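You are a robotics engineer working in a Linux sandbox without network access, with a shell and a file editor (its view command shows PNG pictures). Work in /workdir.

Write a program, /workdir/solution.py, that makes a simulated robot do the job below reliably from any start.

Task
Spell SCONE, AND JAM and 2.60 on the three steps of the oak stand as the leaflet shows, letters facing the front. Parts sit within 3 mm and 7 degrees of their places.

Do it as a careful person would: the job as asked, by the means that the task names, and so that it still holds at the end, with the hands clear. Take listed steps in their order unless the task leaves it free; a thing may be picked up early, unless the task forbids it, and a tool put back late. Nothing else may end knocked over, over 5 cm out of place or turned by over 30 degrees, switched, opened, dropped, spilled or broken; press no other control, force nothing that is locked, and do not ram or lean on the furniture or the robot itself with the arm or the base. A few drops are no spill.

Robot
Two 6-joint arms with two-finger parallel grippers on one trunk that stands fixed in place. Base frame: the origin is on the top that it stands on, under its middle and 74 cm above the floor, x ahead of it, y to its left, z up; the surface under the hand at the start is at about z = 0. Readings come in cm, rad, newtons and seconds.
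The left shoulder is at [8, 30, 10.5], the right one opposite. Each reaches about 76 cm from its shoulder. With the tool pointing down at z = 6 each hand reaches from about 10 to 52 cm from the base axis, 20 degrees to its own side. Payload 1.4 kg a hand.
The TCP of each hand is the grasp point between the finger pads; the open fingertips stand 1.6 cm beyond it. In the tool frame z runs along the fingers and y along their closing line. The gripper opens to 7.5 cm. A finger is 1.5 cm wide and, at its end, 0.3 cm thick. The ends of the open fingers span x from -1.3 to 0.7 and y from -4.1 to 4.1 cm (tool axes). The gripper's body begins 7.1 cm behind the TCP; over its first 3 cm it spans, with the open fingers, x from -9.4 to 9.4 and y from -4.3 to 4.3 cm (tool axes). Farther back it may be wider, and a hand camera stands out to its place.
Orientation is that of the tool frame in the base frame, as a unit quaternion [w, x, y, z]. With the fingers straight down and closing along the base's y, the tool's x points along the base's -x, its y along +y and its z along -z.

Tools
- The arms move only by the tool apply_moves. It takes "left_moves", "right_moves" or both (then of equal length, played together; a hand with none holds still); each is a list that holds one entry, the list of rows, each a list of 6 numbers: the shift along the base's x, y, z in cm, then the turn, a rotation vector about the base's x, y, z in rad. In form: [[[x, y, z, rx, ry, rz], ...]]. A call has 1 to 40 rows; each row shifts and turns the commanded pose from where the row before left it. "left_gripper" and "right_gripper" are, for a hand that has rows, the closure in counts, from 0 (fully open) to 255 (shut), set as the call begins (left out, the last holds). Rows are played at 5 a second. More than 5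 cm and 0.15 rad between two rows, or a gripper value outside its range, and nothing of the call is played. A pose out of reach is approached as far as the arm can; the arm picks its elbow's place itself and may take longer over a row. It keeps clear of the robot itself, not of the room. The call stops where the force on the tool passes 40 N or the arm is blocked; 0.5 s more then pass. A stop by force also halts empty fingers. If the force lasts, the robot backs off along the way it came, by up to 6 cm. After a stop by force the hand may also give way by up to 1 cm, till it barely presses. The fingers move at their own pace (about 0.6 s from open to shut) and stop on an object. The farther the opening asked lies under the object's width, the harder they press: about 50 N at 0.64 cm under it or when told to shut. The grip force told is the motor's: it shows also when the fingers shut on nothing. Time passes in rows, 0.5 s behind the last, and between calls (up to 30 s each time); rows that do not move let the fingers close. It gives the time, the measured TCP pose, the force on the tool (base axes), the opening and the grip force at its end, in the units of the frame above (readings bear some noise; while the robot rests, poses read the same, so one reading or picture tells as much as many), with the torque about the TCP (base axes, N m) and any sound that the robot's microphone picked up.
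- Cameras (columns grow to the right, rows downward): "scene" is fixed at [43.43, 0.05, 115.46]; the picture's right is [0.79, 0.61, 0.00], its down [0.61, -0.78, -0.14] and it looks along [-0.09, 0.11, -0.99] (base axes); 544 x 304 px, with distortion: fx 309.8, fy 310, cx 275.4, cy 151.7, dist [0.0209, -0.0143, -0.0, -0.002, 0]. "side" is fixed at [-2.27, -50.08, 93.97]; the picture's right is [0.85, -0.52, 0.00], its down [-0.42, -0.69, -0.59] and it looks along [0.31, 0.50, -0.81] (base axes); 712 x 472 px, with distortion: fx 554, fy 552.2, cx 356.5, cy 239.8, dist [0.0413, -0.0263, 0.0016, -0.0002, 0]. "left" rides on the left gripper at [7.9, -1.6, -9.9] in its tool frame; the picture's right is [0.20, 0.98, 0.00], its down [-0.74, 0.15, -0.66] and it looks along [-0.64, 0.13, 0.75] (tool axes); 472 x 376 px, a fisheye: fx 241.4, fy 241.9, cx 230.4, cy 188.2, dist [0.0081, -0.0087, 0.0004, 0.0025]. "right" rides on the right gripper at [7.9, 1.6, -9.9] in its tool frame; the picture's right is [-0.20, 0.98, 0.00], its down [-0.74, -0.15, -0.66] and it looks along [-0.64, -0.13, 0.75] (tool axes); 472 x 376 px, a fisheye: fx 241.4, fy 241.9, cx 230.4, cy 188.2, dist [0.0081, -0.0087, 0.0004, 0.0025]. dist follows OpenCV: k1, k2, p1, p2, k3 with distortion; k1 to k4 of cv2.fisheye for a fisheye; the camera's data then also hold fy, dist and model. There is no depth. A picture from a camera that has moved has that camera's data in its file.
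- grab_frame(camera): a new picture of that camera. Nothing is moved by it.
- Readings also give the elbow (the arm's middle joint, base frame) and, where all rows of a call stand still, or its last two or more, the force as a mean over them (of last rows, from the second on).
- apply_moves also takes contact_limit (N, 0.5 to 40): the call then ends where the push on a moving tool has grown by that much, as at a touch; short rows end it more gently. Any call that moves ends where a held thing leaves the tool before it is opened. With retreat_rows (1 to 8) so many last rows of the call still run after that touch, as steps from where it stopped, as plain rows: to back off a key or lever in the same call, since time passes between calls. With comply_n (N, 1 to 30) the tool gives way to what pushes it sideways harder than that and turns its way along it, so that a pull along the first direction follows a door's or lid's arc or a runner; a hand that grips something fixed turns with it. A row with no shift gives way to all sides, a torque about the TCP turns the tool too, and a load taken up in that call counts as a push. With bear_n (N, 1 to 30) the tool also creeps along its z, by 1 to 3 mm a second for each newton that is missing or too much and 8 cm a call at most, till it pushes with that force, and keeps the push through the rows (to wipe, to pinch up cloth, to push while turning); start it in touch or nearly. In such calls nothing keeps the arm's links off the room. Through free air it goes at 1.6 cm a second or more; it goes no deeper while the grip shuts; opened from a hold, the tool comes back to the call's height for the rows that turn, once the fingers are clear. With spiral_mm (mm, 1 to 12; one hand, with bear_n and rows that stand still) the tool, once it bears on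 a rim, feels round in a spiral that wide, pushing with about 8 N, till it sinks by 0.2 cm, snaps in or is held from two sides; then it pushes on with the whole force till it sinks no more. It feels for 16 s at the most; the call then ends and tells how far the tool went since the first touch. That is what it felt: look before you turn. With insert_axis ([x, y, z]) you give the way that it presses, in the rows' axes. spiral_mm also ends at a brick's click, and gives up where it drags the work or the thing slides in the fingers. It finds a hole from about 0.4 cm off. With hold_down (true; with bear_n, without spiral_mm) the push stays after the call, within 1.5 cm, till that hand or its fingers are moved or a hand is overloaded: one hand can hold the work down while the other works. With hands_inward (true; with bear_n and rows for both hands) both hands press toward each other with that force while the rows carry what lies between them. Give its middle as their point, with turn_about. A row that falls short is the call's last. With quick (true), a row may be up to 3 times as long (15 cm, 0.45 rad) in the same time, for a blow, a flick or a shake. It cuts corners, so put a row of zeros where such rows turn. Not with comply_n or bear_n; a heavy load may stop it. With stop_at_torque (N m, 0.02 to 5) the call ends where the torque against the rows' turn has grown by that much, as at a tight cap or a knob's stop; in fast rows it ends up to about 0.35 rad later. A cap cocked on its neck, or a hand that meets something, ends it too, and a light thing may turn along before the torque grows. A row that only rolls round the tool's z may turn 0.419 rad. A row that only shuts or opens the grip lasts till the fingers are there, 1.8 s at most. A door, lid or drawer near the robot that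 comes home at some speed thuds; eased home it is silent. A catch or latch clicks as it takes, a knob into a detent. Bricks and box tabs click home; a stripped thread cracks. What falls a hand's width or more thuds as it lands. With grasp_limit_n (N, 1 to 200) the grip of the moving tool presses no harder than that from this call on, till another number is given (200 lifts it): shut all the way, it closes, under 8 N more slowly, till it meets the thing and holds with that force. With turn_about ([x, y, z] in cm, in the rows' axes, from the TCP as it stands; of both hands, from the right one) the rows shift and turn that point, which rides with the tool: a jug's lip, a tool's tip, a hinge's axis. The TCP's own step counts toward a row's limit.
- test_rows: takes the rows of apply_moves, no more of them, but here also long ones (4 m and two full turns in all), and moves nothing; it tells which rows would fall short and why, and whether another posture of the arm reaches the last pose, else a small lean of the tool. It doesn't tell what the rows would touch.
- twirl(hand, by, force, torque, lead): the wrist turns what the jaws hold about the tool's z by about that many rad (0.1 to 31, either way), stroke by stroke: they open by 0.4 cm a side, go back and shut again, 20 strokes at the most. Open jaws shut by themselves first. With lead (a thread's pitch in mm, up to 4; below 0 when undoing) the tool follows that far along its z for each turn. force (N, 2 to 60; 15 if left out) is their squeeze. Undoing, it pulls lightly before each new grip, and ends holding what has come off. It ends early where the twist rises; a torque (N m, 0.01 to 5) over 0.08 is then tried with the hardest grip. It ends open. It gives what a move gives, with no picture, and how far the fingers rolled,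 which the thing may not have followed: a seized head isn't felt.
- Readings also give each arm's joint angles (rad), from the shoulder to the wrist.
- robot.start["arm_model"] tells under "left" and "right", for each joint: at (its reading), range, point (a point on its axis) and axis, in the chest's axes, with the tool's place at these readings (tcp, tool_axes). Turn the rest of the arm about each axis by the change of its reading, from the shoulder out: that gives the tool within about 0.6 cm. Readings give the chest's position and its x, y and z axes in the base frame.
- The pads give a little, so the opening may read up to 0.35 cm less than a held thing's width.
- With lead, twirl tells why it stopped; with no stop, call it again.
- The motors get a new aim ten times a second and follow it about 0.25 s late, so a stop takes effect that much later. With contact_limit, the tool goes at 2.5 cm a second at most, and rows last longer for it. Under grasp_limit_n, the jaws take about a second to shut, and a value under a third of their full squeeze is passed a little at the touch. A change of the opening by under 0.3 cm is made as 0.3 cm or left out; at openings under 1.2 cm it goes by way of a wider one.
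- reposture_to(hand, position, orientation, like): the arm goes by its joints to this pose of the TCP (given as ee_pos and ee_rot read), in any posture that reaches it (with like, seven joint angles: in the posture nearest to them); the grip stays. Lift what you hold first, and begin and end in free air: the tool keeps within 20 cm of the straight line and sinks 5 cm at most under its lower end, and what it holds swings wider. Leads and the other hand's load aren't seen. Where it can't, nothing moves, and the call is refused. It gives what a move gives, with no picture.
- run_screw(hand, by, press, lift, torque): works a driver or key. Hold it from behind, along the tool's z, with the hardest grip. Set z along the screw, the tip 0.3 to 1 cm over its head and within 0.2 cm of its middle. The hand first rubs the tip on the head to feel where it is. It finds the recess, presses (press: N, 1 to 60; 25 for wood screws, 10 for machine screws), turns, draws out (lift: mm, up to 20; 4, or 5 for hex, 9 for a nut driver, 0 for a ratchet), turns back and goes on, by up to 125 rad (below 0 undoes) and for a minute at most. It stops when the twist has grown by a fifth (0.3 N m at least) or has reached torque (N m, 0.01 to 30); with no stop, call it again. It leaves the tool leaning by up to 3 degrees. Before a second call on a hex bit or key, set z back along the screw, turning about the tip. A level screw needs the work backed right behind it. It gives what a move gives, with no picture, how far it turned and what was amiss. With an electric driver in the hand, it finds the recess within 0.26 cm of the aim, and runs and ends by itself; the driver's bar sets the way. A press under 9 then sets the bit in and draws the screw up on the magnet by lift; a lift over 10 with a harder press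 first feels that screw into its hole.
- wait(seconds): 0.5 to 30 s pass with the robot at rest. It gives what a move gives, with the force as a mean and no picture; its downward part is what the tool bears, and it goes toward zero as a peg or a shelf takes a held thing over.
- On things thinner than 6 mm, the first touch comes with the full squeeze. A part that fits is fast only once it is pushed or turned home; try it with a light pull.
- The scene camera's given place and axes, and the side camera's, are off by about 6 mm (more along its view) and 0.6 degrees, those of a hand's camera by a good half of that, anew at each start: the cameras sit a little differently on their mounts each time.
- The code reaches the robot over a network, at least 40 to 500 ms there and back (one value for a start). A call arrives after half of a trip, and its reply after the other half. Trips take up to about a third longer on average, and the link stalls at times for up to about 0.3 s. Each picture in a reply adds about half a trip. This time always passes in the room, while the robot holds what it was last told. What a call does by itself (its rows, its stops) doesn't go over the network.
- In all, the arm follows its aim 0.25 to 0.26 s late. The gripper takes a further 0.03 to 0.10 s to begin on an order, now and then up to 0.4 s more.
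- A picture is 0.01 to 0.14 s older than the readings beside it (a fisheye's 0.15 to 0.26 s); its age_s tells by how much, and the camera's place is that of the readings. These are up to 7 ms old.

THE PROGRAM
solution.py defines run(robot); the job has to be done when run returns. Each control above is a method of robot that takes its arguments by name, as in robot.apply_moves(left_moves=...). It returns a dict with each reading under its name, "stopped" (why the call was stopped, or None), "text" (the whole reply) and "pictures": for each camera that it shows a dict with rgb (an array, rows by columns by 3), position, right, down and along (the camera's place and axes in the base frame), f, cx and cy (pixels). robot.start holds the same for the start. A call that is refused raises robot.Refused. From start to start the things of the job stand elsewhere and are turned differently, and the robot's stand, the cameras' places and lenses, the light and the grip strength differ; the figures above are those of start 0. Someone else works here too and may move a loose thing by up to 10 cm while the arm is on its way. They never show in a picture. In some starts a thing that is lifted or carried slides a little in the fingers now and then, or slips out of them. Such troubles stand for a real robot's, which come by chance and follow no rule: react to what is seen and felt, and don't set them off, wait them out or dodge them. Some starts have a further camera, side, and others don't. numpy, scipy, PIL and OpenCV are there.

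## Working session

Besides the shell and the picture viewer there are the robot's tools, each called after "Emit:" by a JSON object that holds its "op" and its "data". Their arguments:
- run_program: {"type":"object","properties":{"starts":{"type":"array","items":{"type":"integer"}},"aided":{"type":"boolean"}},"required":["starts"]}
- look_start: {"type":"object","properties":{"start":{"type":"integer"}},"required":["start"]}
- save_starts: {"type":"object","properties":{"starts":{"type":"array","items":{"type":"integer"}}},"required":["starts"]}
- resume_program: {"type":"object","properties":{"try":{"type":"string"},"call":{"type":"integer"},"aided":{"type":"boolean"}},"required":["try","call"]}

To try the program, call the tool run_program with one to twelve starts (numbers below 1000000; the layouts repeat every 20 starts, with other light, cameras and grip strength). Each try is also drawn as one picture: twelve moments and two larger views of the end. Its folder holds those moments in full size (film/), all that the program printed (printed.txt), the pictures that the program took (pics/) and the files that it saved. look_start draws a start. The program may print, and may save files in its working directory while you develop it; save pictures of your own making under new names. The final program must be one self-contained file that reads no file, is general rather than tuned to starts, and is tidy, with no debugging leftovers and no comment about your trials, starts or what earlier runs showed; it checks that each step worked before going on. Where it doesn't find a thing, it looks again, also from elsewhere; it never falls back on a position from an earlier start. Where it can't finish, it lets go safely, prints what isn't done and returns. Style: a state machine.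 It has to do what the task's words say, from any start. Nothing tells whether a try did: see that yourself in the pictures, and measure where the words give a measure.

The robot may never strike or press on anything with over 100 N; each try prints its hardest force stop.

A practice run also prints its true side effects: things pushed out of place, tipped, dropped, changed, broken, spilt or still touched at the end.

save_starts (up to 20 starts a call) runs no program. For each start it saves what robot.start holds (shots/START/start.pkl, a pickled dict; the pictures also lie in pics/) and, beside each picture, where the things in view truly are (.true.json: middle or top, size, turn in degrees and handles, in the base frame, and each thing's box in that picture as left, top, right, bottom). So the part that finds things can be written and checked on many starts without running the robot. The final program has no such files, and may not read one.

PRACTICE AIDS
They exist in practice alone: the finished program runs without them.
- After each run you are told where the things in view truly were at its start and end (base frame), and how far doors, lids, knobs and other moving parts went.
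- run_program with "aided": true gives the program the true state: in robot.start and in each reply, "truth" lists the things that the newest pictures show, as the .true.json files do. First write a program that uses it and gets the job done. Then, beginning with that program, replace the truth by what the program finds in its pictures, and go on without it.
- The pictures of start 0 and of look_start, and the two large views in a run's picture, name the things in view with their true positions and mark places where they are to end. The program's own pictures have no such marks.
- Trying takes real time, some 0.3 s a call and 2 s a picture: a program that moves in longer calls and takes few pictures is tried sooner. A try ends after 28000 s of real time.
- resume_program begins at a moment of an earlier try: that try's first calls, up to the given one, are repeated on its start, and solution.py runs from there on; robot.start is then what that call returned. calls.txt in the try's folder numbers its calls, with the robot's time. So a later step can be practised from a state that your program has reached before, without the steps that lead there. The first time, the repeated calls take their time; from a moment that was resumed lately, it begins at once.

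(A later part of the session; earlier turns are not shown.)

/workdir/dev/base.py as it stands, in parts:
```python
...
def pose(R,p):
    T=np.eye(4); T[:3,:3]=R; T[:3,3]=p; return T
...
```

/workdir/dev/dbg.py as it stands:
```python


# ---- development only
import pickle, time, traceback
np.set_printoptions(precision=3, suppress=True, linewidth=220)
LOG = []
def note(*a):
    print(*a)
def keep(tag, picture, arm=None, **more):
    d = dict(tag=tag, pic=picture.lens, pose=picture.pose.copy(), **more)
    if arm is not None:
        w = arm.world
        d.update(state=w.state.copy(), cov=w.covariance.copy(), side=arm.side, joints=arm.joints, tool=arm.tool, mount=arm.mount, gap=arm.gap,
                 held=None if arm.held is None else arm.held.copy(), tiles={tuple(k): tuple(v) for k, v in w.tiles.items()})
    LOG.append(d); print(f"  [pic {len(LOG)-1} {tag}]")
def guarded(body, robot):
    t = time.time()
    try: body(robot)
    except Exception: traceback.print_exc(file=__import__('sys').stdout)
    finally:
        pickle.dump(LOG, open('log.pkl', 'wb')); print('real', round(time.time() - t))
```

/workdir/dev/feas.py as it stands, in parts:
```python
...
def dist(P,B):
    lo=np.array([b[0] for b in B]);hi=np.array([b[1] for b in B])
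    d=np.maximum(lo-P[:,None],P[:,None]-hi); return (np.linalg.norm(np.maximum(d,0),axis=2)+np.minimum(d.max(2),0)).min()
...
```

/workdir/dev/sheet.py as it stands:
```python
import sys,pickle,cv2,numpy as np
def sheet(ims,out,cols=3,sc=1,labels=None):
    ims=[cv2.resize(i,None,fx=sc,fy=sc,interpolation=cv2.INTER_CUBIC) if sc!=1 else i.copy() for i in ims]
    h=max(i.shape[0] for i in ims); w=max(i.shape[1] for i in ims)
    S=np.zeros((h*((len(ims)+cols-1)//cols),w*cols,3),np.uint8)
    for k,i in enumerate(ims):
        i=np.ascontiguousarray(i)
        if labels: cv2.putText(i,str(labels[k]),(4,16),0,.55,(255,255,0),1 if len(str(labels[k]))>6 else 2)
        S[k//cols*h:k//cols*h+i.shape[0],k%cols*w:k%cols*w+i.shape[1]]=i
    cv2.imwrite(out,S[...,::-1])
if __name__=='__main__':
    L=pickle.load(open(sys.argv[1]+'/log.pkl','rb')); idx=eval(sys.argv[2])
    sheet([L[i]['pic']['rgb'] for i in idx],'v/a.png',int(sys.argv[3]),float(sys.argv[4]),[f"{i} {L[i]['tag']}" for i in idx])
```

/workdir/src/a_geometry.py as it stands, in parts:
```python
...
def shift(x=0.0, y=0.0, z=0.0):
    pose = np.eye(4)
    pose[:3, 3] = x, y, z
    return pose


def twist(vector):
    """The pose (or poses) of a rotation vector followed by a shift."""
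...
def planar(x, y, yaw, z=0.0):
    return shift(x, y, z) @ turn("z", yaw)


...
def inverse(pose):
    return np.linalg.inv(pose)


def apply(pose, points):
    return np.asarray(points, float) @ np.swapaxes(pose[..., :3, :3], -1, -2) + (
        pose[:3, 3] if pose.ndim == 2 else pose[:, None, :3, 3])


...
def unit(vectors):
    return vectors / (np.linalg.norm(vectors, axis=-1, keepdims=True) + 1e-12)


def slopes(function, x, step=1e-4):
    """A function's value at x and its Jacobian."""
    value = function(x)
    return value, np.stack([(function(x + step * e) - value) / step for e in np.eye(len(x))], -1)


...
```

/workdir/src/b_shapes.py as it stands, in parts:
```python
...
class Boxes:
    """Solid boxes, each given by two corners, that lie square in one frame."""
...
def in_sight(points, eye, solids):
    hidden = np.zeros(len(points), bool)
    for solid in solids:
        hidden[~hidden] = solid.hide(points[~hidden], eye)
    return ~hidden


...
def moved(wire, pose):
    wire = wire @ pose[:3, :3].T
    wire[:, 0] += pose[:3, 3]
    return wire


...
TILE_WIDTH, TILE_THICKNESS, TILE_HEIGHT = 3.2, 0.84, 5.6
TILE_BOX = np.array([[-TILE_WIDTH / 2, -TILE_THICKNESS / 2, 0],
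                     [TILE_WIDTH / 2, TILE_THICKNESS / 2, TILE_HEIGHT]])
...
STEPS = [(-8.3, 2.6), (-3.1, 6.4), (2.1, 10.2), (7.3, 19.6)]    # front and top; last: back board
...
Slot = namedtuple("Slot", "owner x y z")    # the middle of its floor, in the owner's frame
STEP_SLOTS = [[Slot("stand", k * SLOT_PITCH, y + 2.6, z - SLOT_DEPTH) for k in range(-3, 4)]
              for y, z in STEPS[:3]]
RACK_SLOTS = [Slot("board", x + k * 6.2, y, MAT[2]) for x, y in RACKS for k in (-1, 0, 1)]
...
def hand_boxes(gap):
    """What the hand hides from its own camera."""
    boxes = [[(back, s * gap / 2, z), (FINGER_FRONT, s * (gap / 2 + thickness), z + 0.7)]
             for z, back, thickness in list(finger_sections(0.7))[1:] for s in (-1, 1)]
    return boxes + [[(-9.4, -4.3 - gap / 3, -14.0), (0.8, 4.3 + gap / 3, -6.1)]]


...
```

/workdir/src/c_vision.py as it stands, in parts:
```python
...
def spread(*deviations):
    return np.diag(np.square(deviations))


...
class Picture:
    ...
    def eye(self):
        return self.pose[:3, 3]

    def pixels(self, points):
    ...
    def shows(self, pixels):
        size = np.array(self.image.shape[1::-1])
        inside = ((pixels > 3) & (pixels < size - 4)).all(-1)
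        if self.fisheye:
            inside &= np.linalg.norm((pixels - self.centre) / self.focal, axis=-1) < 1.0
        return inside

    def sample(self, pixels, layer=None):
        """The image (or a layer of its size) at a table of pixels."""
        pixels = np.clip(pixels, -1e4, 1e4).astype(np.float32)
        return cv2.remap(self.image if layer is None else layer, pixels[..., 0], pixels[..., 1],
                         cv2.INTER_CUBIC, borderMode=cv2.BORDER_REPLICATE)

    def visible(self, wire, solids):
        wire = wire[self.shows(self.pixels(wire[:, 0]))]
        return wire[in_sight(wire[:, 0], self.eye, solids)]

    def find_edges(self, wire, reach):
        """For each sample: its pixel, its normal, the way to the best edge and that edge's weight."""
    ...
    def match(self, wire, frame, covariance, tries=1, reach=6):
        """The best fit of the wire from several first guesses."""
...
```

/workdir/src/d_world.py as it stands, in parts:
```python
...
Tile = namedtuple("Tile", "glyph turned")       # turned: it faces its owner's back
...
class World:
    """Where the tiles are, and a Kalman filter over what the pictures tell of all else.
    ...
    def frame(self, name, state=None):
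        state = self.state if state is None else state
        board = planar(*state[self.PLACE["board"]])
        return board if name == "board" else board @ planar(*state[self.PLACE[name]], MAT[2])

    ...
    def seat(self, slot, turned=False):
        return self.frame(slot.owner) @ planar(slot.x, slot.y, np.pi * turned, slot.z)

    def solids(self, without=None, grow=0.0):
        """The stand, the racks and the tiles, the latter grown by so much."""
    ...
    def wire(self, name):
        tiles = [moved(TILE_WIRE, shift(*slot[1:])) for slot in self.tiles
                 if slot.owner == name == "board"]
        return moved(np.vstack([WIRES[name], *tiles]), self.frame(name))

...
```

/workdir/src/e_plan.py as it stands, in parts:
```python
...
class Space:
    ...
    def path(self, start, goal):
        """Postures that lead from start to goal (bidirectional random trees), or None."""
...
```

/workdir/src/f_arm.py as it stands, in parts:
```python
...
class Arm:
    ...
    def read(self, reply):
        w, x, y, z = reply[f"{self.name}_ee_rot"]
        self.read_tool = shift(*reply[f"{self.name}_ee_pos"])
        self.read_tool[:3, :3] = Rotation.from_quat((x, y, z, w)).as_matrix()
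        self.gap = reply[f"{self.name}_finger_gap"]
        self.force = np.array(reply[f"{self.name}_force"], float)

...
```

Emit:
{"op": "run_program", "data": {"starts": [0,6,9]}}

```text
start 0: the program ran to its end; ended at 29 s after 15 calls; force stops 0; side effects: none; picture: runs/008_start0/film.png
truly, at the start (base frame, cm): oak letter stand middle [34.6, -4.0, 10.8], turned -171.0 degrees; letter a tile middle [45.2, 36.1, 3.8], turned -90.0 degrees; letter a tile middle [45.2, 29.9, 3.8], turned -90.0 degrees; letter c tile middle [45.2, 23.7, 3.8], turned -90.0 degrees; letter d tile middle [36.7, 36.1, 3.8], turned -90.0 degrees; letter e tile middle [36.7, 29.9, 3.8], turned -90.0 degrees; letter j tile middle [36.7, 23.7, 3.8], turned -90.0 degrees; letter m tile middle [28.2, 36.1, 3.8], turned -90.0 degrees; letter n tile middle [28.2, 29.9, 3.8], turned -90.0 degrees; letter n tile middle [28.2, 23.7, 3.8], turned -90.0 degrees; letter o tile middle [45.1, -21.9, 3.8], turned -90.0 degrees; letter s tile middle [45.1, -34.3, 3.8], turned -90.0 degrees; figure nought tile middle [36.6, -28.1, 3.8], turned -90.0 degrees; figure two tile middle [36.6, -34.3, 3.8], turned -90.0 degrees; figure six tile middle [28.1, -34.3, 3.8], turned -90.0 degrees; letter r tile middle [45.1, -28.1, 3.8], turned -90.0 degrees
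truly, at the end (base frame, cm): oak letter stand middle [34.6, -4.0, 10.8], turned -171.0 degrees; letter a tile middle [45.2, 36.1, 3.8], turned -90.0 degrees; letter a tile middle [45.2, 29.9, 3.8], turned -90.0 degrees; letter c tile middle [45.2, 23.7, 3.8], turned -90.0 degrees; letter d tile middle [36.7, 36.1, 3.8], turned -90.0 degrees; letter e tile middle [36.7, 29.9, 3.8], turned -90.0 degrees; letter j tile middle [36.7, 23.7, 3.8], turned -90.0 degrees; letter m tile middle [28.2, 36.1, 3.8], turned -90.0 degrees; letter n tile middle [28.2, 29.9, 3.8], turned -90.0 degrees; letter n tile middle [28.2, 23.7, 3.8], turned -90.0 degrees; letter o tile middle [45.1, -21.9, 3.8], turned -90.0 degrees; letter s tile middle [45.1, -34.3, 3.8], turned -90.0 degrees; figure nought tile middle [36.6, -28.1, 3.8], turned -90.0 degrees; figure two tile middle [36.6, -34.3, 3.8], turned -90.0 degrees; figure six tile middle [28.1, -34.3, 3.8], turned -90.0 degrees; figure five tile middle [28.1, -28.1, 3.8], turned -90.0 degrees
 176}  [27.09 29.21 19.95]
  [pic 0 before]
   board n=527 share=0.68 blur=23.6 [ 0.054  0.023 -0.021 -1.575  0.646 -0.488]
   stand n=226 share=0.89 blur=2.4 [ 0.     0.    -0.001  0.134 -0.117 -0.018]
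   board n=564 share=0.68 blur=0.4 [ 0.    -0.    -0.     0.005  0.005  0.006]
  [pic 1 after]
  > 4 rows t=8.2 gap=2.32 F=[ 0.  -0.2  0.2] {'left_gripper': 176}  [29.29  30.396 15.05 ]
  [pic 2 before]
   board n=530 share=0.64 blur=3.4 [ 0.003  0.001  0.005 -0.031  0.207 -0.028]
   stand n=62 share=0.80 blur=0.6 [ 0.     0.    -0.001 -0.026 -0.013 -0.015]
   board n=515 share=0.65 blur=0.3 [-0.    -0.     0.     0.004  0.002  0.003]
  [pic 3 after]
  > 9 rows t=11.2 gap=2.32 F=[ 0.1  0.  -0.2] {'left_gripper': 176}  [28.303 22.545 20.977]
  [pic 4 before]
   board n=605 share=0.69 blur=4.4 [-0.006 -0.001 -0.004 -0.075 -0.131  0.034]
   stand n=484 share=0.88 blur=0.6 [-0.001  0.     0.001  0.013  0.007  0.022]
   board n=603 share=0.69 blur=0.3 [ 0.    -0.    -0.     0.001 -0.002  0.005]
  [pic 5 after]
  > 17 rows t=15.9 gap=2.32 F=[0.3 0.3 0. ]   [19.041 52.596 22.018]
  > 7 rows t=18.0 gap=2.28 F=[ 0.6 -0.3  0.2] {'right_gripper': 176}  [ 26.3  -27.57  19.97]
  [pic 6 before]
   board n=513 share=0.69 blur=20.8 [-0.006 -0.079 -0.012  0.805  0.602  1.117]
   stand n=107 share=0.75 blur=0.7 [ 0.002 -0.     0.    -0.121  0.12   0.107]
   board n=498 share=0.70 blur=0.3 [-0.001  0.    -0.001  0.011 -0.05  -0.031]
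  [pic 7 after]
  > 4 rows t=20.8 gap=2.28 F=[ 0.4 -0.2  0.5] {'right_gripper': 176}  [ 28.96  -29.117  15.096]
  [pic 8 before]
   board n=529 share=0.67 blur=3.6 [-0.003  0.001 -0.008 -0.127 -0.388 -0.146]
   stand n=52 share=0.72 blur=0.4 [ 0.002  0.     0.002 -0.048  0.082  0.049]
   board n=512 share=0.69 blur=0.3 [-0.    -0.    -0.     0.005 -0.025 -0.01 ]
  [pic 9 after]
  > 9 rows t=23.8 gap=2.28 F=[ 0.1  0.  -0.3] {'right_gripper': 176}  [ 27.625 -21.265  20.92 ]
  [pic 10 before]
   board n=1165 share=0.70 blur=3.6 [ 0.007 -0.001  0.006 -0.169  0.75   0.216]
   stand n=165 share=0.73 blur=0.6 [-0.001 -0.    -0.001  0.011  0.027  0.008]
   board n=1160 share=0.71 blur=0.2 [ 0.     0.    -0.    -0.007 -0.001 -0.009]
  [pic 11 after]
  > 16 rows t=28.3 gap=2.28 F=[ 0.5 -0.8 -0.4]   [ 19.003 -52.433  22.153]
[-0.016 -0.012  0.002 -0.014 -0.051 -0.002 -0.034  0.026 -0.012  0.063 -0.016 -0.023  0.004 -0.001  0.003  0.     0.002  0.003 -0.006 -0.001 -0.001  0.004  0.002 -0.004 36.46   0.455 -1.592  4.813 -2.14  -1.414]
  [pic 12 scene]
real 41

start 6: the program ran to its end; ended at 30 s after 15 calls; force stops 0; side effects: none; picture: runs/008_start6/film.png
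truly, at the start (base frame, cm): oak letter stand middle [34.0, -2.0, 10.8], turned -54.0 degrees; letter a tile middle [45.0, 35.2, 3.8], turned -90.0 degrees; letter a tile middle [45.0, 29.0, 3.8], turned -90.0 degrees; letter c tile middle [45.0, 22.8, 3.8], turned -90.0 degrees; letter d tile middle [36.5, 35.2, 3.8], turned -90.0 degrees; letter e tile middle [36.5, 29.0, 3.8], turned -90.0 degrees; letter j tile middle [36.5, 22.8, 3.8], turned -90.0 degrees; letter m tile middle [28.0, 35.2, 3.8], turned -90.0 degrees; letter n tile middle [28.0, 29.0, 3.8], turned -90.0 degrees; letter n tile middle [28.0, 22.8, 3.8], turned -90.0 degrees; letter o tile middle [45.0, -22.8, 3.8], turned -90.0 degrees; letter s tile middle [45.0, -35.2, 3.8], turned -90.0 degrees; figure nought tile middle [36.5, -29.0, 3.8], turned -90.0 degrees; figure two tile middle [36.5, -35.2, 3.8], turned -90.0 degrees; figure six tile middle [28.0, -35.2, 3.8], turned -90.0 degrees; letter r tile middle [45.0, -29.0, 3.8], turned -90.0 degrees
truly, at the end (base frame, cm): oak letter stand middle [34.0, -2.0, 10.8], turned -54.0 degrees; letter a tile middle [45.0, 35.2, 3.8], turned -90.0 degrees; letter a tile middle [45.0, 29.0, 3.8], turned -90.0 degrees; letter c tile middle [45.0, 22.8, 3.8], turned -90.0 degrees; letter d tile middle [36.5, 35.2, 3.8], turned -90.0 degrees; letter e tile middle [36.5, 29.0, 3.8], turned -90.0 degrees; letter j tile middle [36.5, 22.8, 3.8], turned -90.0 degrees; letter m tile middle [28.0, 35.2, 3.8], turned -90.0 degrees; letter n tile middle [28.0, 29.0, 3.8], turned -90.0 degrees; letter n tile middle [28.0, 22.8, 3.8], turned -90.0 degrees; letter o tile middle [45.0, -22.8, 3.8], turned -90.0 degrees; letter s tile middle [45.0, -35.2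, 3.8], turned -90.0 degrees; figure nought tile middle [36.5, -29.0, 3.8], turned -90.0 degrees; figure two tile middle [36.5, -35.2, 3.8], turned -90.0 degrees; figure six tile middle [28.0, -35.2, 3.8], turned -90.0 degrees; figure five tile middle [28.0, -29.0, 3.8], turned -90.0 degrees
97733 0.49849852633876945
  > 8 rows t=5.3 gap=2.3 F=[ 0.5  0.9 -0.9] {'left_gripper': 176}  [24.7  26.96 19.85]
  [pic 0 before]
   board n=542 share=0.61 blur=23.7 [-0.024 -0.071  0.059  2.025  1.073  1.165]
   stand n=488 share=0.65 blur=3.1 [ 0.     0.001  0.003 -0.125 -0.052 -0.02 ]
   board n=514 share=0.66 blur=0.5 [ 0.    -0.     0.     0.007  0.009  0.004]
  [pic 1 after]
  > 5 rows t=8.6 gap=2.3 F=[-0.5 -0.1 -0.4] {'left_gripper': 176}  [27.68  29.496 15.067]
  [pic 2 before]
   board n=533 share=0.61 blur=4.0 [ 0.    -0.001  0.004 -0.013  0.117 -0.048]
   board n=536 share=0.61 blur=0.4 [ 0.    -0.     0.     0.002  0.001 -0.003]
  [pic 3 after]
  > 9 rows t=11.5 gap=2.3 F=[-0.5 -0.1 -0.1] {'left_gripper': 176}  [26.423 21.422 20.908]
  [pic 4 before]
   board n=1135 share=0.64 blur=4.4 [-0.006  0.001 -0.002 -0.165 -0.399  0.063]
   stand n=497 share=0.68 blur=0.5 [ 0.001 -0.    -0.001 -0.015 -0.012 -0.042]
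   board n=1131 share=0.64 blur=0.3 [-0.    -0.     0.     0.004  0.003  0.014]
  [pic 5 after]
  > 17 rows t=16.2 gap=2.3 F=[0.3 1.6 0.4]   [18.68  52.567 22.343]
  > 8 rows t=18.5 gap=2.34 F=[0.4 0.8 0.5] {'right_gripper': 176}  [ 23.81 -28.2   20.17]
  [pic 6 before]
   board n=542 share=0.70 blur=19.5 [-0.008  0.037 -0.022  1.34  -0.324 -0.861]
   stand n=430 share=0.87 blur=0.5 [ 0.003  0.001  0.002 -0.12   0.107  0.114]
   board n=550 share=0.70 blur=0.3 [-0.     0.    -0.001  0.009 -0.04  -0.016]
  [pic 7 after]
  > 5 rows t=21.4 gap=2.34 F=[0.  0.6 0.8] {'right_gripper': 176}  [ 27.081 -30.122  14.998]
  [pic 8 before]
   board n=534 share=0.68 blur=3.9 [-0.003 -0.002 -0.003  0.186  0.105  0.373]
   stand n=196 share=0.87 blur=0.5 [ 0.001  0.     0.001 -0.029  0.069  0.05 ]
   board n=523 share=0.69 blur=0.3 [-0.     0.001 -0.    -0.004 -0.028 -0.004]
  [pic 9 after]
  > 9 rows t=24.5 gap=2.34 F=[-0.1 -0.6 -1.2] {'right_gripper': 176}  [ 27.36  -22.401  20.895]
  [pic 10 before]
   board n=863 share=0.67 blur=4.2 [ 0.008 -0.001  0.003  0.183 -0.179  0.077]
   stand n=512 share=0.88 blur=0.4 [ 0.001  0.    -0.001  0.029 -0.008  0.023]
   board n=867 share=0.68 blur=0.3 [-0.     0.     0.001  0.002 -0.003 -0.   ]
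  [pic 11 after]
  > 17 rows t=29.1 gap=2.34 F=[-0.5 -0.2 -0.6]   [ 18.997 -52.486  22.155]
[-0.002  0.008  0.005  0.059  0.007 -0.026  0.015 -0.022  0.004 -0.018 -0.009 -0.035 -0.005  0.002 -0.001  0.     0.002 -0.005  0.008  0.     0.001  0.     0.006  0.007 36.056  0.349 -1.544  1.976 -2.491  0.624]
  [pic 12 scene]
real 43

start 9: the program ran to its end; ended at 24 s after 13 calls; force stops 0; side effects: none; picture: runs/008_start9/film.png
truly, at the start (base frame, cm): oak letter stand middle [29.0, 10.0, 10.8], turned -90.0 degrees; letter a tile middle [40.0, 45.2, 3.8], turned -90.0 degrees; letter a tile middle [40.0, 39.0, 3.8], turned -90.0 degrees; letter c tile middle [40.0, 32.8, 3.8], turned -90.0 degrees; letter d tile middle [31.5, 45.2, 3.8], turned -90.0 degrees; letter e tile middle [31.5, 39.0, 3.8], turned -90.0 degrees; letter j tile middle [31.5, 32.8, 3.8], turned -90.0 degrees; letter m tile middle [23.0, 45.2, 3.8], turned -90.0 degrees; letter n tile middle [23.0, 39.0, 3.8], turned -90.0 degrees; letter n tile middle [23.0, 32.8, 3.8], turned -90.0 degrees; letter o tile middle [40.0, -12.8, 3.8], turned -90.0 degrees; letter s tile middle [40.0, -25.2, 3.8], turned -90.0 degrees; figure nought tile middle [31.5, -19.0, 3.8], turned -90.0 degrees; figure two tile middle [31.5, -25.2, 3.8], turned -90.0 degrees; figure six tile middle [23.0, -25.2, 3.8], turned -90.0 degrees; letter r tile middle [40.0, -19.0, 3.8], turned -90.0 degrees
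truly, at the end (base frame, cm): oak letter stand middle [29.0, 10.0, 10.8], turned -90.0 degrees; letter a tile middle [40.0, 45.2, 3.8], turned -90.0 degrees; letter a tile middle [40.0, 39.0, 3.8], turned -90.0 degrees; letter c tile middle [40.0, 32.8, 3.8], turned -90.0 degrees; letter d tile middle [31.5, 45.2, 3.8], turned -90.0 degrees; letter e tile middle [31.5, 39.0, 3.8], turned -90.0 degrees; letter j tile middle [31.5, 32.8, 3.8], turned -90.0 degrees; letter m tile middle [23.0, 45.2, 3.8], turned -90.0 degrees; letter n tile middle [23.0, 39.0, 3.8], turned -90.0 degrees; letter n tile middle [23.0, 32.8, 3.8], turned -90.0 degrees; letter o tile middle [40.0, -12.8, 3.8], turned -90.0 degrees; letter s tile middle [40.0, -25.2, 3.8], turned -90.0 degrees; figure nought tile middle [31.5, -19.0, 3.8], turned -90.0 degrees; figure two tile middle [31.5, -25.2, 3.8], turned -90.0 degrees; figure six tile middle [23.0, -25.2, 3.8], turned -90.0 degrees; figure five tile middle [23.0, -19.0, 3.8], turned -90.0 degrees
left mount 0.68 [ 0.002 -0.002  0.    -0.119  0.431 -0.08 ]
right mount 0.76 [-0.005  0.003  0.001 -0.151  0.01   0.402]
coarse 0.7906088593915716 0.643966207976588
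  > 8 rows t=5.4 gap=2.32 F=[-0.2  0.1  0.2] {'left_gripper': 176}  [21.92 37.79 19.92]
  [pic 0 before]
   board n=542 share=0.73 blur=23.0 [ 0.019 -0.022 -0.016 -0.865  0.427  0.313]
   stand n=382 share=0.89 blur=3.2 [-0.    -0.001 -0.001  0.009 -0.096  0.   ]
   board n=534 share=0.73 blur=0.3 [ 0.     0.    -0.    -0.001  0.001  0.003]
  [pic 1 after]
  > 4 rows t=8.1 gap=2.32 F=[-0.1 -0.6  0.1] {'left_gripper': 176}  [23.499 40.097 15.084]
  [pic 2 before]
   board n=516 share=0.70 blur=3.4 [ 0.002  0.002  0.001 -0.086  0.104 -0.074]
   stand n=168 share=0.80 blur=0.6 [-0.    -0.    -0.002 -0.025 -0.004 -0.001]
   board n=515 share=0.70 blur=0.3 [ 0.    -0.     0.     0.005  0.001  0.001]
  [pic 3 after]
setback no free path
  > 10 rows t=11.1 gap=2.32 F=[-0.8 -0.5 -1.9]   [18.719 52.522 21.828]
  > 10 rows t=13.7 gap=2.3 F=[0.2 0.1 0.3] {'right_gripper': 176}  [ 20.71 -17.91  20.16]
  [pic 4 before]
   board n=527 share=0.73 blur=19.3 [ 0.023  0.05  -0.081 -0.997 -0.584 -0.995]
   stand n=492 share=0.90 blur=0.6 [ 0.004 -0.     0.003 -0.11   0.107  0.143]
   board n=552 share=0.72 blur=0.3 [-0.001  0.001 -0.    -0.005 -0.051  0.   ]
  [pic 5 after]
  > 5 rows t=16.4 gap=2.3 F=[ 0.1  0.3 -0.1] {'right_gripper': 176}  [ 23.268 -20.843  14.948]
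  [pic 6 before]
   board n=525 share=0.71 blur=4.3 [-0.005  0.003  0.001 -0.087  0.307 -0.036]
   stand n=167 share=0.83 blur=0.5 [ 0.001 -0.     0.001 -0.021  0.072  0.061]
   board n=512 share=0.72 blur=0.3 [-0.     0.    -0.    -0.001 -0.032 -0.021]
  [pic 7 after]
  > 9 rows t=19.1 gap=2.3 F=[-1.1 -0.2 -0.3] {'right_gripper': 176}  [ 23.249 -12.368  20.865]
  [pic 8 before]
   board n=1036 share=0.75 blur=4.3 [ 0.005  0.001  0.001 -0.036  0.016  0.032]
   stand n=548 share=0.92 blur=0.4 [ 0.     0.001 -0.001  0.017  0.011  0.02 ]
   board n=1036 share=0.74 blur=0.3 [-0.    -0.     0.001 -0.003 -0.006 -0.009]
  [pic 9 after]
  > 17 rows t=23.6 gap=2.3 F=[-0.1  0.  -0.2]   [ 18.98  -52.444  22.087]
[ 0.017  0.021 -0.012  0.014 -0.001  0.039  0.024  0.003 -0.016 -0.019  0.039 -0.064  0.001  0.001 -0.002  0.002 -0.002  0.001  0.002  0.003 -0.002  0.     0.003  0.001 32.037  9.795 -1.562 -0.041 -2.508 -0.   ]
  [pic 10 scene]
real 36
```

```bash
cd /workdir; export OMP_NUM_THREADS=1 OPENBLAS_NUM_THREADS=1; cat > dev/lib.py <<'E'
import sys,pickle,glob,time; sys.path.insert(0,'/workdir/dev')
exec(''.join(open(f).read() for f in sorted(glob.glob('/workdir/src/*.py'))+['/workdir/dev/dbg.py']))
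from sheet import sheet
def load(r): return pickle.load(open(glob.glob(f'/workdir/runs/{r}/log.pkl')[0],'rb'))
def restore(d):
    p=Picture(d['pic']); p.pose=d['pose']; w=World()
    if 'state' in d:
        w.state=d['state'].copy(); w.covariance=d['cov'].copy(); w.tiles={Slot(*k):Tile(*v) for k,v in d['tiles'].items()}
    return p,w
def hand(d):
    o=[Boxes(hand_boxes(d['gap']),d['tool'],.12)]
    if d.get('held') is not None: o.append(Boxes(TILE_BOX,d['tool']@d['held'],.15))
    return o
def overlay(p,wires,sc=3,crop=None,gamma=.7):
    im=(255*(np.asarray(p.lens['rgb'])/255.)**gamma).astype(np.uint8); im=cv2.resize(im,None,fx=sc,fy=sc,interpolation=cv2.INTER_CUBIC)
    for w,c in zip(wires,[(255,0,0),(0,255,255),(0,255,0),(255,0,255)]):
        for u,v in p.pixels(w[:,0]): cv2.circle(im,(int((u+.5)*sc*4-2),int((v+.5)*sc*4-2)),3,c,-1,cv2.LINE_AA,2)
    return im if crop is None else im[crop[1]*sc:crop[3]*sc,crop[0]*sc:crop[2]*sc]
E
python3 - <<'E'
import sys; sys.path.insert(0,'dev')
from lib import *
L=load('008_start6'); ims=[]
for i in (5,11):
    d=L[i]; p,w=restore(d)
    ims.append(overlay(p,[p.visible(w.wire(n),w.solids()+hand(d)) for n in('board','stand')],3,(0,0,472,220)))
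    print({k:v for k,v in d['pic'].items() if k!='rgb'})
sheet(ims,'v/a.png',1)
E
```

```text
{'position': array([17.86, 25.58, 28.18]), 'right': array([ 0.35 ,  0.934, -0.064]), 'down': array([ 0.489, -0.124,  0.864]), 'along': array([ 0.799, -0.334, -0.5  ]), 'f': 241.4, 'cx': 230.4, 'cy': 188.2, 'fy': 241.9, 'dist': array([ 0.008, -0.009,  0.   ,  0.003]), 'model': 'fisheye', 'age_s': 0.217}
{'position': array([ 18.61, -26.16,  28.34]), 'right': array([-0.368,  0.928,  0.045]), 'down': array([0.564, 0.184, 0.805]), 'along': array([ 0.739,  0.322, -0.592]), 'f': 241.4, 'cx': 230.4, 'cy': 188.2, 'fy': 241.9, 'dist': array([ 0.008, -0.009,  0.   ,  0.003]), 'model': 'fisheye', 'age_s': 0.18}
```

View /workdir/v/a.png

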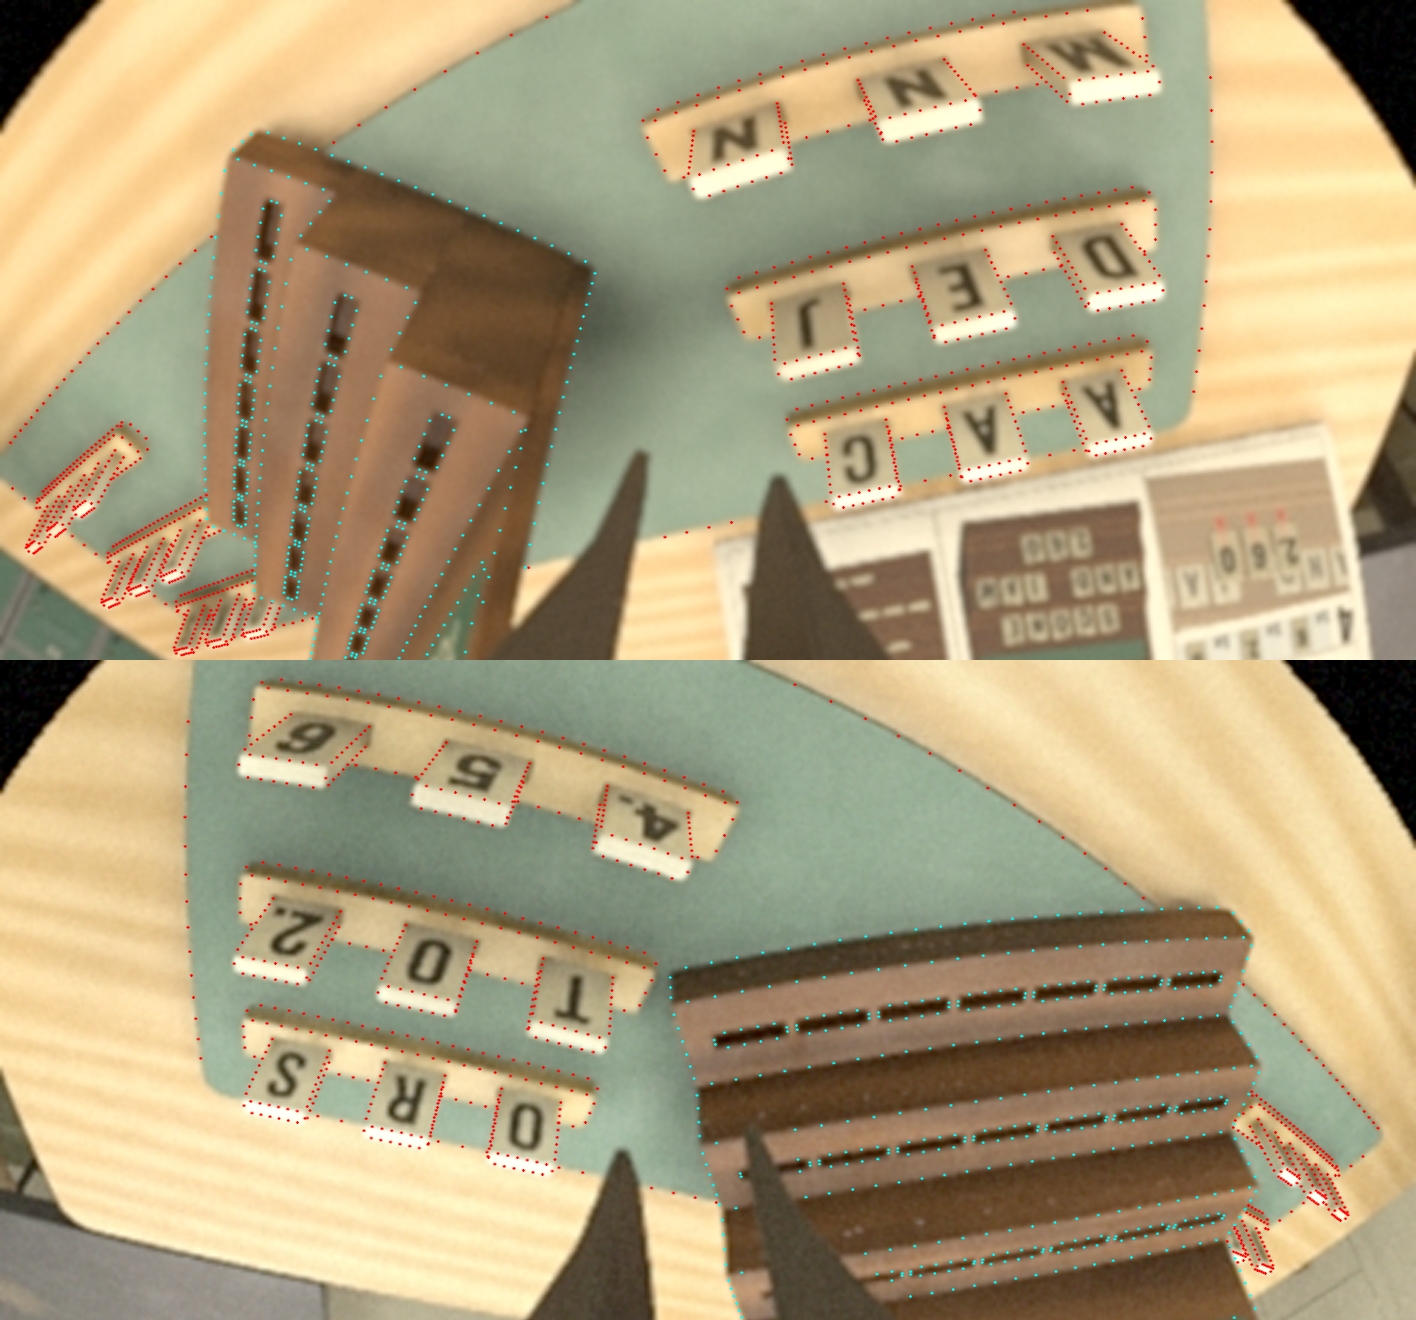

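```bash
cd /workdir; export OMP_NUM_THREADS=1 OPENBLAS_NUM_THREADS=1; python3 - <<'E'
import sys; sys.path.insert(0,'dev')
from lib import *
ims=[]
X,Z=np.meshgrid(np.linspace(-1.8,1.8,72),np.linspace(5.8,.8,100)); G=np.stack([X,0*X-.42,Z],-1)
for r in ['008_start0','008_start6','008_start9']:
    L=load(r)
    for d in L:
        if d['tag']!='after' or d['side']>0: continue
        p,w=restore(d)
        for s in RACK_SLOTS[9:]:
            ims.append(np.clip(p.sample(p.pixels(apply(w.seat(s),G)),np.asarray(d['pic']['rgb'],np.float32)),0,255).astype(np.uint8))
sheet(ims,'v/a.png',18,1.3)
# edge bias
for gam in (1,1.5,2.2):
  out=[]
  for r in ['008_start0','008_start6','008_start9']:
    L=load(r)
    for sd in (1,-1):
      b=[]
      for d in L:
        if d['tag']!='after' or d['side']!=sd: continue
        p,w=restore(d); p.image=cv2.GaussianBlur((255*(np.asarray(d['pic']['rgb'],np.float32)/255)**gam),(0,0),.6)
        wire=p.visible(w.wire('board'),w.solids()+hand(d)); F=shift(*np.median(wire[:,0],0))
        f=p.match(wire,F,spread(*[.003]*3,*[.2]*3),1,2); wire=moved(wire,F@twist(f.twist)@inverse(F))
        at,n,way,wt=p.find_edges(wire,1.5)
        sg=np.sign(p.sample((at+(way[:,None]+1)*n)[None])[0].sum(1)-p.sample((at+(way[:,None]-1)*n)[None])[0].sum(1))
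        b.append(np.median((way*sg)[wt>.5]))
      out.append(np.mean(b))
  print(gam,np.array(out))
E
```

```text
1 [-0.013 -0.01  -0.095 -0.009  0.037  0.004]
1.5 [0.064 0.034 0.003 0.054 0.095 0.047]
2.2 [0.157 0.096 0.116 0.138 0.159 0.092]
```

View /workdir/v/a.png

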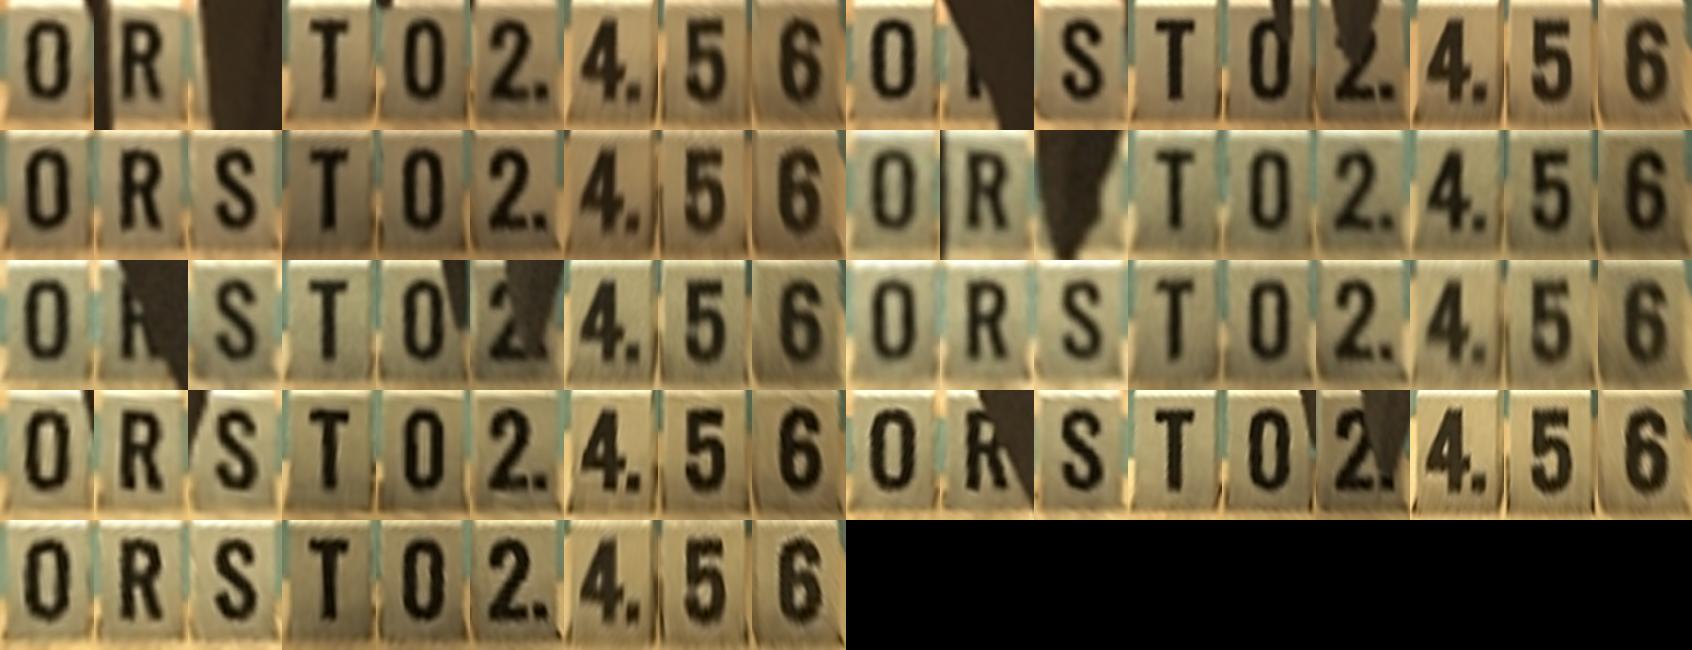

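```bash
cd /workdir; export OMP_NUM_THREADS=1 OPENBLAS_NUM_THREADS=1; cat > dev/ba.py <<'E'
import sys; sys.path.insert(0,'dev')
from lib import *
names='f cx cy k1 matx maty rackz rackw rackl tilez tilew tilet rackX pitchY slotL slotW step0 step1 step2 back slotY standHalf'.split()
def deform(kind,P):
    # derivative of each local point by each parameter
    D=np.zeros((len(names),len(P),3)); I=names.index; x,y,z=P.T
    if kind=='stand':
        sl=np.zeros(len(P),bool); sl[:21*0]=True
        for r,row in enumerate(STEP_SLOTS):
            D[I(f'step{r}'),:,2]=np.abs(z-STEPS[r][1])<1e-3
            for s in row:
                m=(abs(x-s.x)<1.7)&(abs(y-s.y)<.5)&(abs(z-s.z-1.2)<1e-3)
                D[I('slotL'),m,0]=np.sign(x-s.x)[m]*.5; D[I('slotW'),m,1]=np.sign(y-s.y)[m]*.5; D[I('slotY'),m,1]=1
        D[I('back'),:,2]=abs(z-19.6)<1e-3; D[I('standHalf'),:,0]=np.sign(x)*(abs(abs(x)-14.5)<1e-3)
    else:
        rim=(abs(abs(x)-42)<1e-3)|(abs(abs(y)-15)<1e-3)
        D[I('matx'),:,0]=np.sign(x)*(abs(abs(x)-42)<1e-3); D[I('maty'),:,1]=np.sign(y)*(abs(abs(y)-15)<1e-3)
        cy=np.round(y/8.5)*8.5; cx=np.sign(x)*29; tile=~rim&(abs(y-cy)<.43)&(abs(x-cx)<9); rack=~rim&~tile
        D[I('rackz'),:,2]=rack*(abs(z-2.2)<1e-3); D[I('rackw'),:,1]=rack*np.sign(y-cy)*.5; D[I('rackl'),:,0]=rack*np.sign(x-cx)*.5
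        tx=cx+np.round((x-cx)/6.2)*6.2
        D[I('tilez'),:,2]=tile*(z>6.59); D[I('tilew'),:,0]=tile*np.sign(x-tx)*.5; D[I('tilet'),:,1]=tile*np.sign(y-cy)*.5
        D[I('rackX'),:,0]=~rim*np.sign(x); D[I('pitchY'),:,1]=~rim*cy/8.5
    return D
runs=sys.argv[1:]; V=[]
for k,r in enumerate(runs):
    L=[d for d in load(r) if d['tag']=='after']; w0=restore(L[-1])[1]
    for d in L:
        p,w=restore(d); p.pose=w0.frame('board')@inverse(w.frame('board'))@p.pose; ws={}
        for n in('board','stand'):
            p0,_=restore(d); wi=moved(p0.visible(w.wire(n),w.solids()+hand(d)),inverse(w.frame(n))); ws[n]=(wi,deform(n,wi[:,0]))
        V.append(dict(p=p,k=k,F={n:w0.frame(n) for n in ws},ws=ws,f0=p.focal.copy(),c0=p.centre.copy(),d0=p.dist.copy()))
G=len(names); N=G+3*len(runs)+6*len(V); X=np.zeros(N)
def lay(v,g,s,c):
    p=v['p']; p.focal=v['f0']+g[0]; p.centre=v['c0']+g[1:3]; p.dist=v['d0']+[g[3]/100,0,0,0,0,0,0,0,0]; o=[]
    for n,(wi,D) in v['ws'].items():
        wi=wi.copy(); wi[:,0]+=np.tensordot(g,D,1); o.append(moved(wi,p.pose@twist(c)@inverse(p.pose)@v['F'][n]@(planar(*s) if n=='stand' else np.eye(4))))
    return np.vstack(o)
for it in range(6):
    H=np.eye(N)*.5; b=-.5*X.copy(); sc=[]
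    for m,v in enumerate(V):
        ix=np.r_[:G,G+3*v['k']+np.arange(3),G+3*len(runs)+6*m+np.arange(6)]; L_=lambda x:lay(v,x[:G],x[G:G+3],x[G+3:])
        _,n,way,wt=v['p'].find_edges(L_(X[ix]),2 if it<3 else 1.5)
        def fn(x): w=L_(x); return (v['p'].pixels(w[:,0])*n).sum(1)
        _,J=slopes(fn,X[ix]); W=wt/(1+(way/.45)**2)**1.5
        H[np.ix_(ix,ix)]+=J.T@(J*W[:,None]); b[ix]+=J.T@(W*way); sc.append(np.mean(wt*np.exp(-.5*(way/.7)**2)))
    X+=np.linalg.solve(H,b); print(np.mean(sc))
print({n:round(float(x),3) for n,x in zip(names,X)})
E
python3 dev/ba.py 008_start0 008_start6 008_start9
```

```text
0.7260494680831522
0.7626798525968507
0.7677105888206865
0.7721465505381968
0.7729727727793516
0.7730717268191313
{'f': 0.394, 'cx': 0.225, 'cy': 0.438, 'k1': -0.023, 'matx': -0.041, 'maty': -0.057, 'rackz': -0.104, 'rackw': -0.031, 'rackl': -0.003, 'tilez': -0.085, 'tilew': -0.044, 'tilet': -0.029, 'rackX': 0.026, 'pitchY': 0.002, 'slotL': -0.058, 'slotW': -0.067, 'step0': -0.066, 'step1': -0.059, 'step2': -0.045, 'back': -0.057, 'slotY': 0.005, 'standHalf': -0.029}
```

```bash
cd /workdir; export OMP_NUM_THREADS=1 OPENBLAS_NUM_THREADS=1; cat > dev/mkfont.py <<'E'
import sys; sys.path.insert(0,'dev')
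from lib import *
import textwrap
TRUE='AACDEJMNNORST02456'; GL='ACDEJMNORST02456'
FACE=np.array([[(x,-.42,z) for x in np.linspace(-1.4,1.4,17)] for z in np.linspace(5.2,1.7,19)])
acc={g:[] for g in GL}
def ink(p,pts):
    g=p.sample(p.pixels(pts),np.asarray(p.lens['rgb'],np.float32).mean(2)); return 1-g/np.percentile(g,80)
for r in sys.argv[1:]:
    for d in load(r):
        if d['tag'] not in('after','survey'): continue
        p,w=restore(d)
        for s,g in zip(RACK_SLOTS,TRUE):
            if np.sign(s.x)==d['side']: continue
            pts=apply(w.seat(s),FACE); fl=pts[::3,::4].reshape(-1,3)
            h=[Boxes(hand_boxes(d['gap']),d['tool'],.4)]
            if not(p.shows(p.pixels(fl)).all() and in_sight(fl,p.eye,w.solids(s)+h).all()): continue
            px=p.pixels(pts); 
            if np.linalg.norm(px[0,8]-px[-1,8])<15: continue
            a=ink(p,pts); acc[g].append(a/np.percentile(a,95))
T=np.array([np.clip(np.mean(acc[g],0),0,1) for g in GL]); print({g:len(a) for g,a in acc.items()})
Q=np.round(np.clip((T-.08)/.92,0,1)*7).astype(np.uint8)
b=base64.b85encode(zlib.compress(Q.tobytes(),9)).decode(); b=base64.b64encode(zlib.compress(Q.tobytes(),9)).decode(); print(len(b))
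s=open('src/c_wglyphs.py').read(); i=s.index('b64decode("""')+13; j=s.index('"""',i)
open('src/c_wglyphs.py','w').write(s[:i]+'\n'+'\n'.join(textwrap.wrap(b,96))+'\n'+s[j:])
sheet([np.dstack([255-q*36]*3) for q in Q],'v/a.png',16,6)
E
cat > src/c_wglyphs.py <<'E'


# --------------------------------------------------------------------------------------- glyphs

TILE_SET = "AACDEJMNNORST02456"
GLYPHS = "".join(dict.fromkeys(TILE_SET))
FACE = np.array([[(x, -TILE_THICKNESS / 2, z) for x in np.linspace(-1.4, 1.4, 17)]
                 for z in np.linspace(5.2, 1.7, 19)])
# The tiles' typeface: for each glyph, how much ink (0 to 7) there is at the points of FACE.
TYPEFACE = np.frombuffer(zlib.decompress(base64.b64decode("""
""")), np.uint8).reshape(len(GLYPHS), -1)


def pattern(ink):
    return unit(ink - ink.mean(-1, keepdims=True))


def glyph_scores(picture, pose, solids):
    """How well each glyph matches the face of a tile at this pose; None if it can't be seen."""
    probes = apply(pose, FACE[::3, ::4].reshape(-1, 3))
    pixels = picture.pixels(probes)
    facing = unit(picture.eye - probes.mean(0)) @ -pose[:3, 1]
    if facing < 0.25 or not (picture.shows(pixels) & in_sight(probes, picture.eye, solids)).all():
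        return None
    offsets = np.array(list(itertools.product(np.linspace(-0.15, 0.15, 5), [0], (-0.2, 0, 0.2))))
    faces = picture.pixels(apply(pose, FACE.reshape(-1, 3) + offsets[:, None]))
    return (pattern(-picture.sample(faces).mean(2)) @ pattern(TYPEFACE.astype(float)).T).max(0)
E
python3 - <<'E'
import zlib,base64
s=open('/workdir/src/c_wglyphs.py').read()
open('/workdir/src/c_wglyphs.py','w').write(s.replace('"""\n""")','"""\n'+base64.b64encode(zlib.compress(bytes(16))).decode()+'\n""")'))
E
python3 dev/mkfont.py 008_start0 008_start6 008_start9
cat > dev/t_read.py <<'E'
import sys; sys.path.insert(0,'dev')
from lib import *
for r in sys.argv[1:]:
    for d in load(r):
        if d['tag'] not in('after','survey'): continue
        p,w=restore(d); o=''
        for s,g in zip(RACK_SLOTS,TILE_SET):
            if np.sign(s.x)==d['side']: continue
            sc=glyph_scores(p,w.seat(s),w.solids(s)+[Boxes(hand_boxes(d['gap']),d['tool'],.3)])
            if sc is None: o+=f' {g}:    -     '; continue
            k=GLYPHS.index(g); o+=f' {g}:{sc[k]:.2f}{sc[k]-np.delete(sc,k).max():+.3f}'
        print(r[-7:],o)
E
python3 dev/t_read.py 008_start0 008_start6 008_start9
```

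```text
{'A': 4, 'C': 5, 'D': 4, 'E': 4, 'J': 7, 'M': 8, 'N': 9, 'O': 6, 'R': 4, 'S': 3, 'T': 9, '0': 5, '2': 5, '4': 6, '5': 5, '6': 9}
1680
_start0  A:    -      A:    -      C:    -      D:0.98+0.033 E:0.98+0.217 J:0.97+0.197 M:0.98+0.369 N:0.98+0.145 N:0.98+0.163
_start0  A:    -      A:    -      C:0.98+0.089 D:    -      E:    -      J:0.98+0.200 M:0.98+0.367 N:0.98+0.158 N:0.98+0.167
_start0  A:0.98+0.285 A:0.98+0.295 C:0.98+0.083 D:0.98+0.038 E:0.98+0.192 J:0.97+0.200 M:0.97+0.358 N:0.97+0.150 N:0.97+0.152
_start0  O:    -      R:    -      S:    -      T:0.97+0.146 0:    -      2:    -      4:0.98+0.213 5:0.96+0.067 6:0.97+0.099
_start0  O:0.98+0.034 R:    -      S:    -      T:0.98+0.175 0:    -      2:    -      4:0.98+0.234 5:0.98+0.076 6:0.97+0.106
_start0  O:0.98+0.025 R:0.97+0.120 S:0.98+0.096 T:0.97+0.138 0:0.98+0.018 2:0.98+0.362 4:0.96+0.226 5:0.94+0.046 6:0.96+0.096
_start6  A:    -      A:    -      C:    -      D:    -      E:0.96+0.175 J:0.96+0.199 M:0.96+0.330 N:0.96+0.120 N:0.96+0.145
_start6  A:    -      A:    -      C:0.98+0.092 D:    -      E:    -      J:0.98+0.211 M:0.97+0.329 N:0.98+0.149 N:0.97+0.156
_start6  A:0.97+0.241 A:0.98+0.261 C:0.96+0.070 D:0.96+0.039 E:0.96+0.180 J:0.97+0.193 M:0.95+0.300 N:0.96+0.144 N:0.95+0.136
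_start6  O:    -      R:    -      S:    -      T:0.96+0.134 0:0.97+0.019 2:0.95+0.320 4:0.97+0.229 5:0.97+0.078 6:0.97+0.095
_start6  O:0.98+0.027 R:    -      S:    -      T:0.97+0.164 0:    -      2:    -      4:0.98+0.259 5:0.97+0.054 6:0.97+0.108
_start6  O:0.96+0.018 R:0.96+0.103 S:0.97+0.102 T:0.96+0.138 0:0.97+0.014 2:0.97+0.354 4:0.95+0.194 5:0.94+0.036 6:0.95+0.100
_start9  A:    -      A:    -      C:    -      D:0.98+0.040 E:0.98+0.211 J:0.98+0.195 M:0.98+0.372 N:0.98+0.157 N:0.98+0.165
_start9  A:    -      A:    -      C:0.99+0.088 D:    -      E:    -      J:0.99+0.203 M:0.98+0.396 N:0.98+0.175 N:0.98+0.161
_start9  O:    -      R:0.98+0.119 S:    -      T:0.97+0.170 0:0.98+0.027 2:0.98+0.351 4:0.99+0.258 5:0.98+0.083 6:0.98+0.086
_start9  O:0.98+0.033 R:    -      S:    -      T:0.99+0.203 0:    -      2:    -      4:0.98+0.274 5:0.98+0.090 6:0.98+0.101
_start9  O:0.98+0.029 R:0.98+0.130 S:0.98+0.105 T:0.98+0.181 0:0.98+0.022 2:0.98+0.372 4:0.97+0.253 5:0.96+0.060 6:0.98+0.098
```

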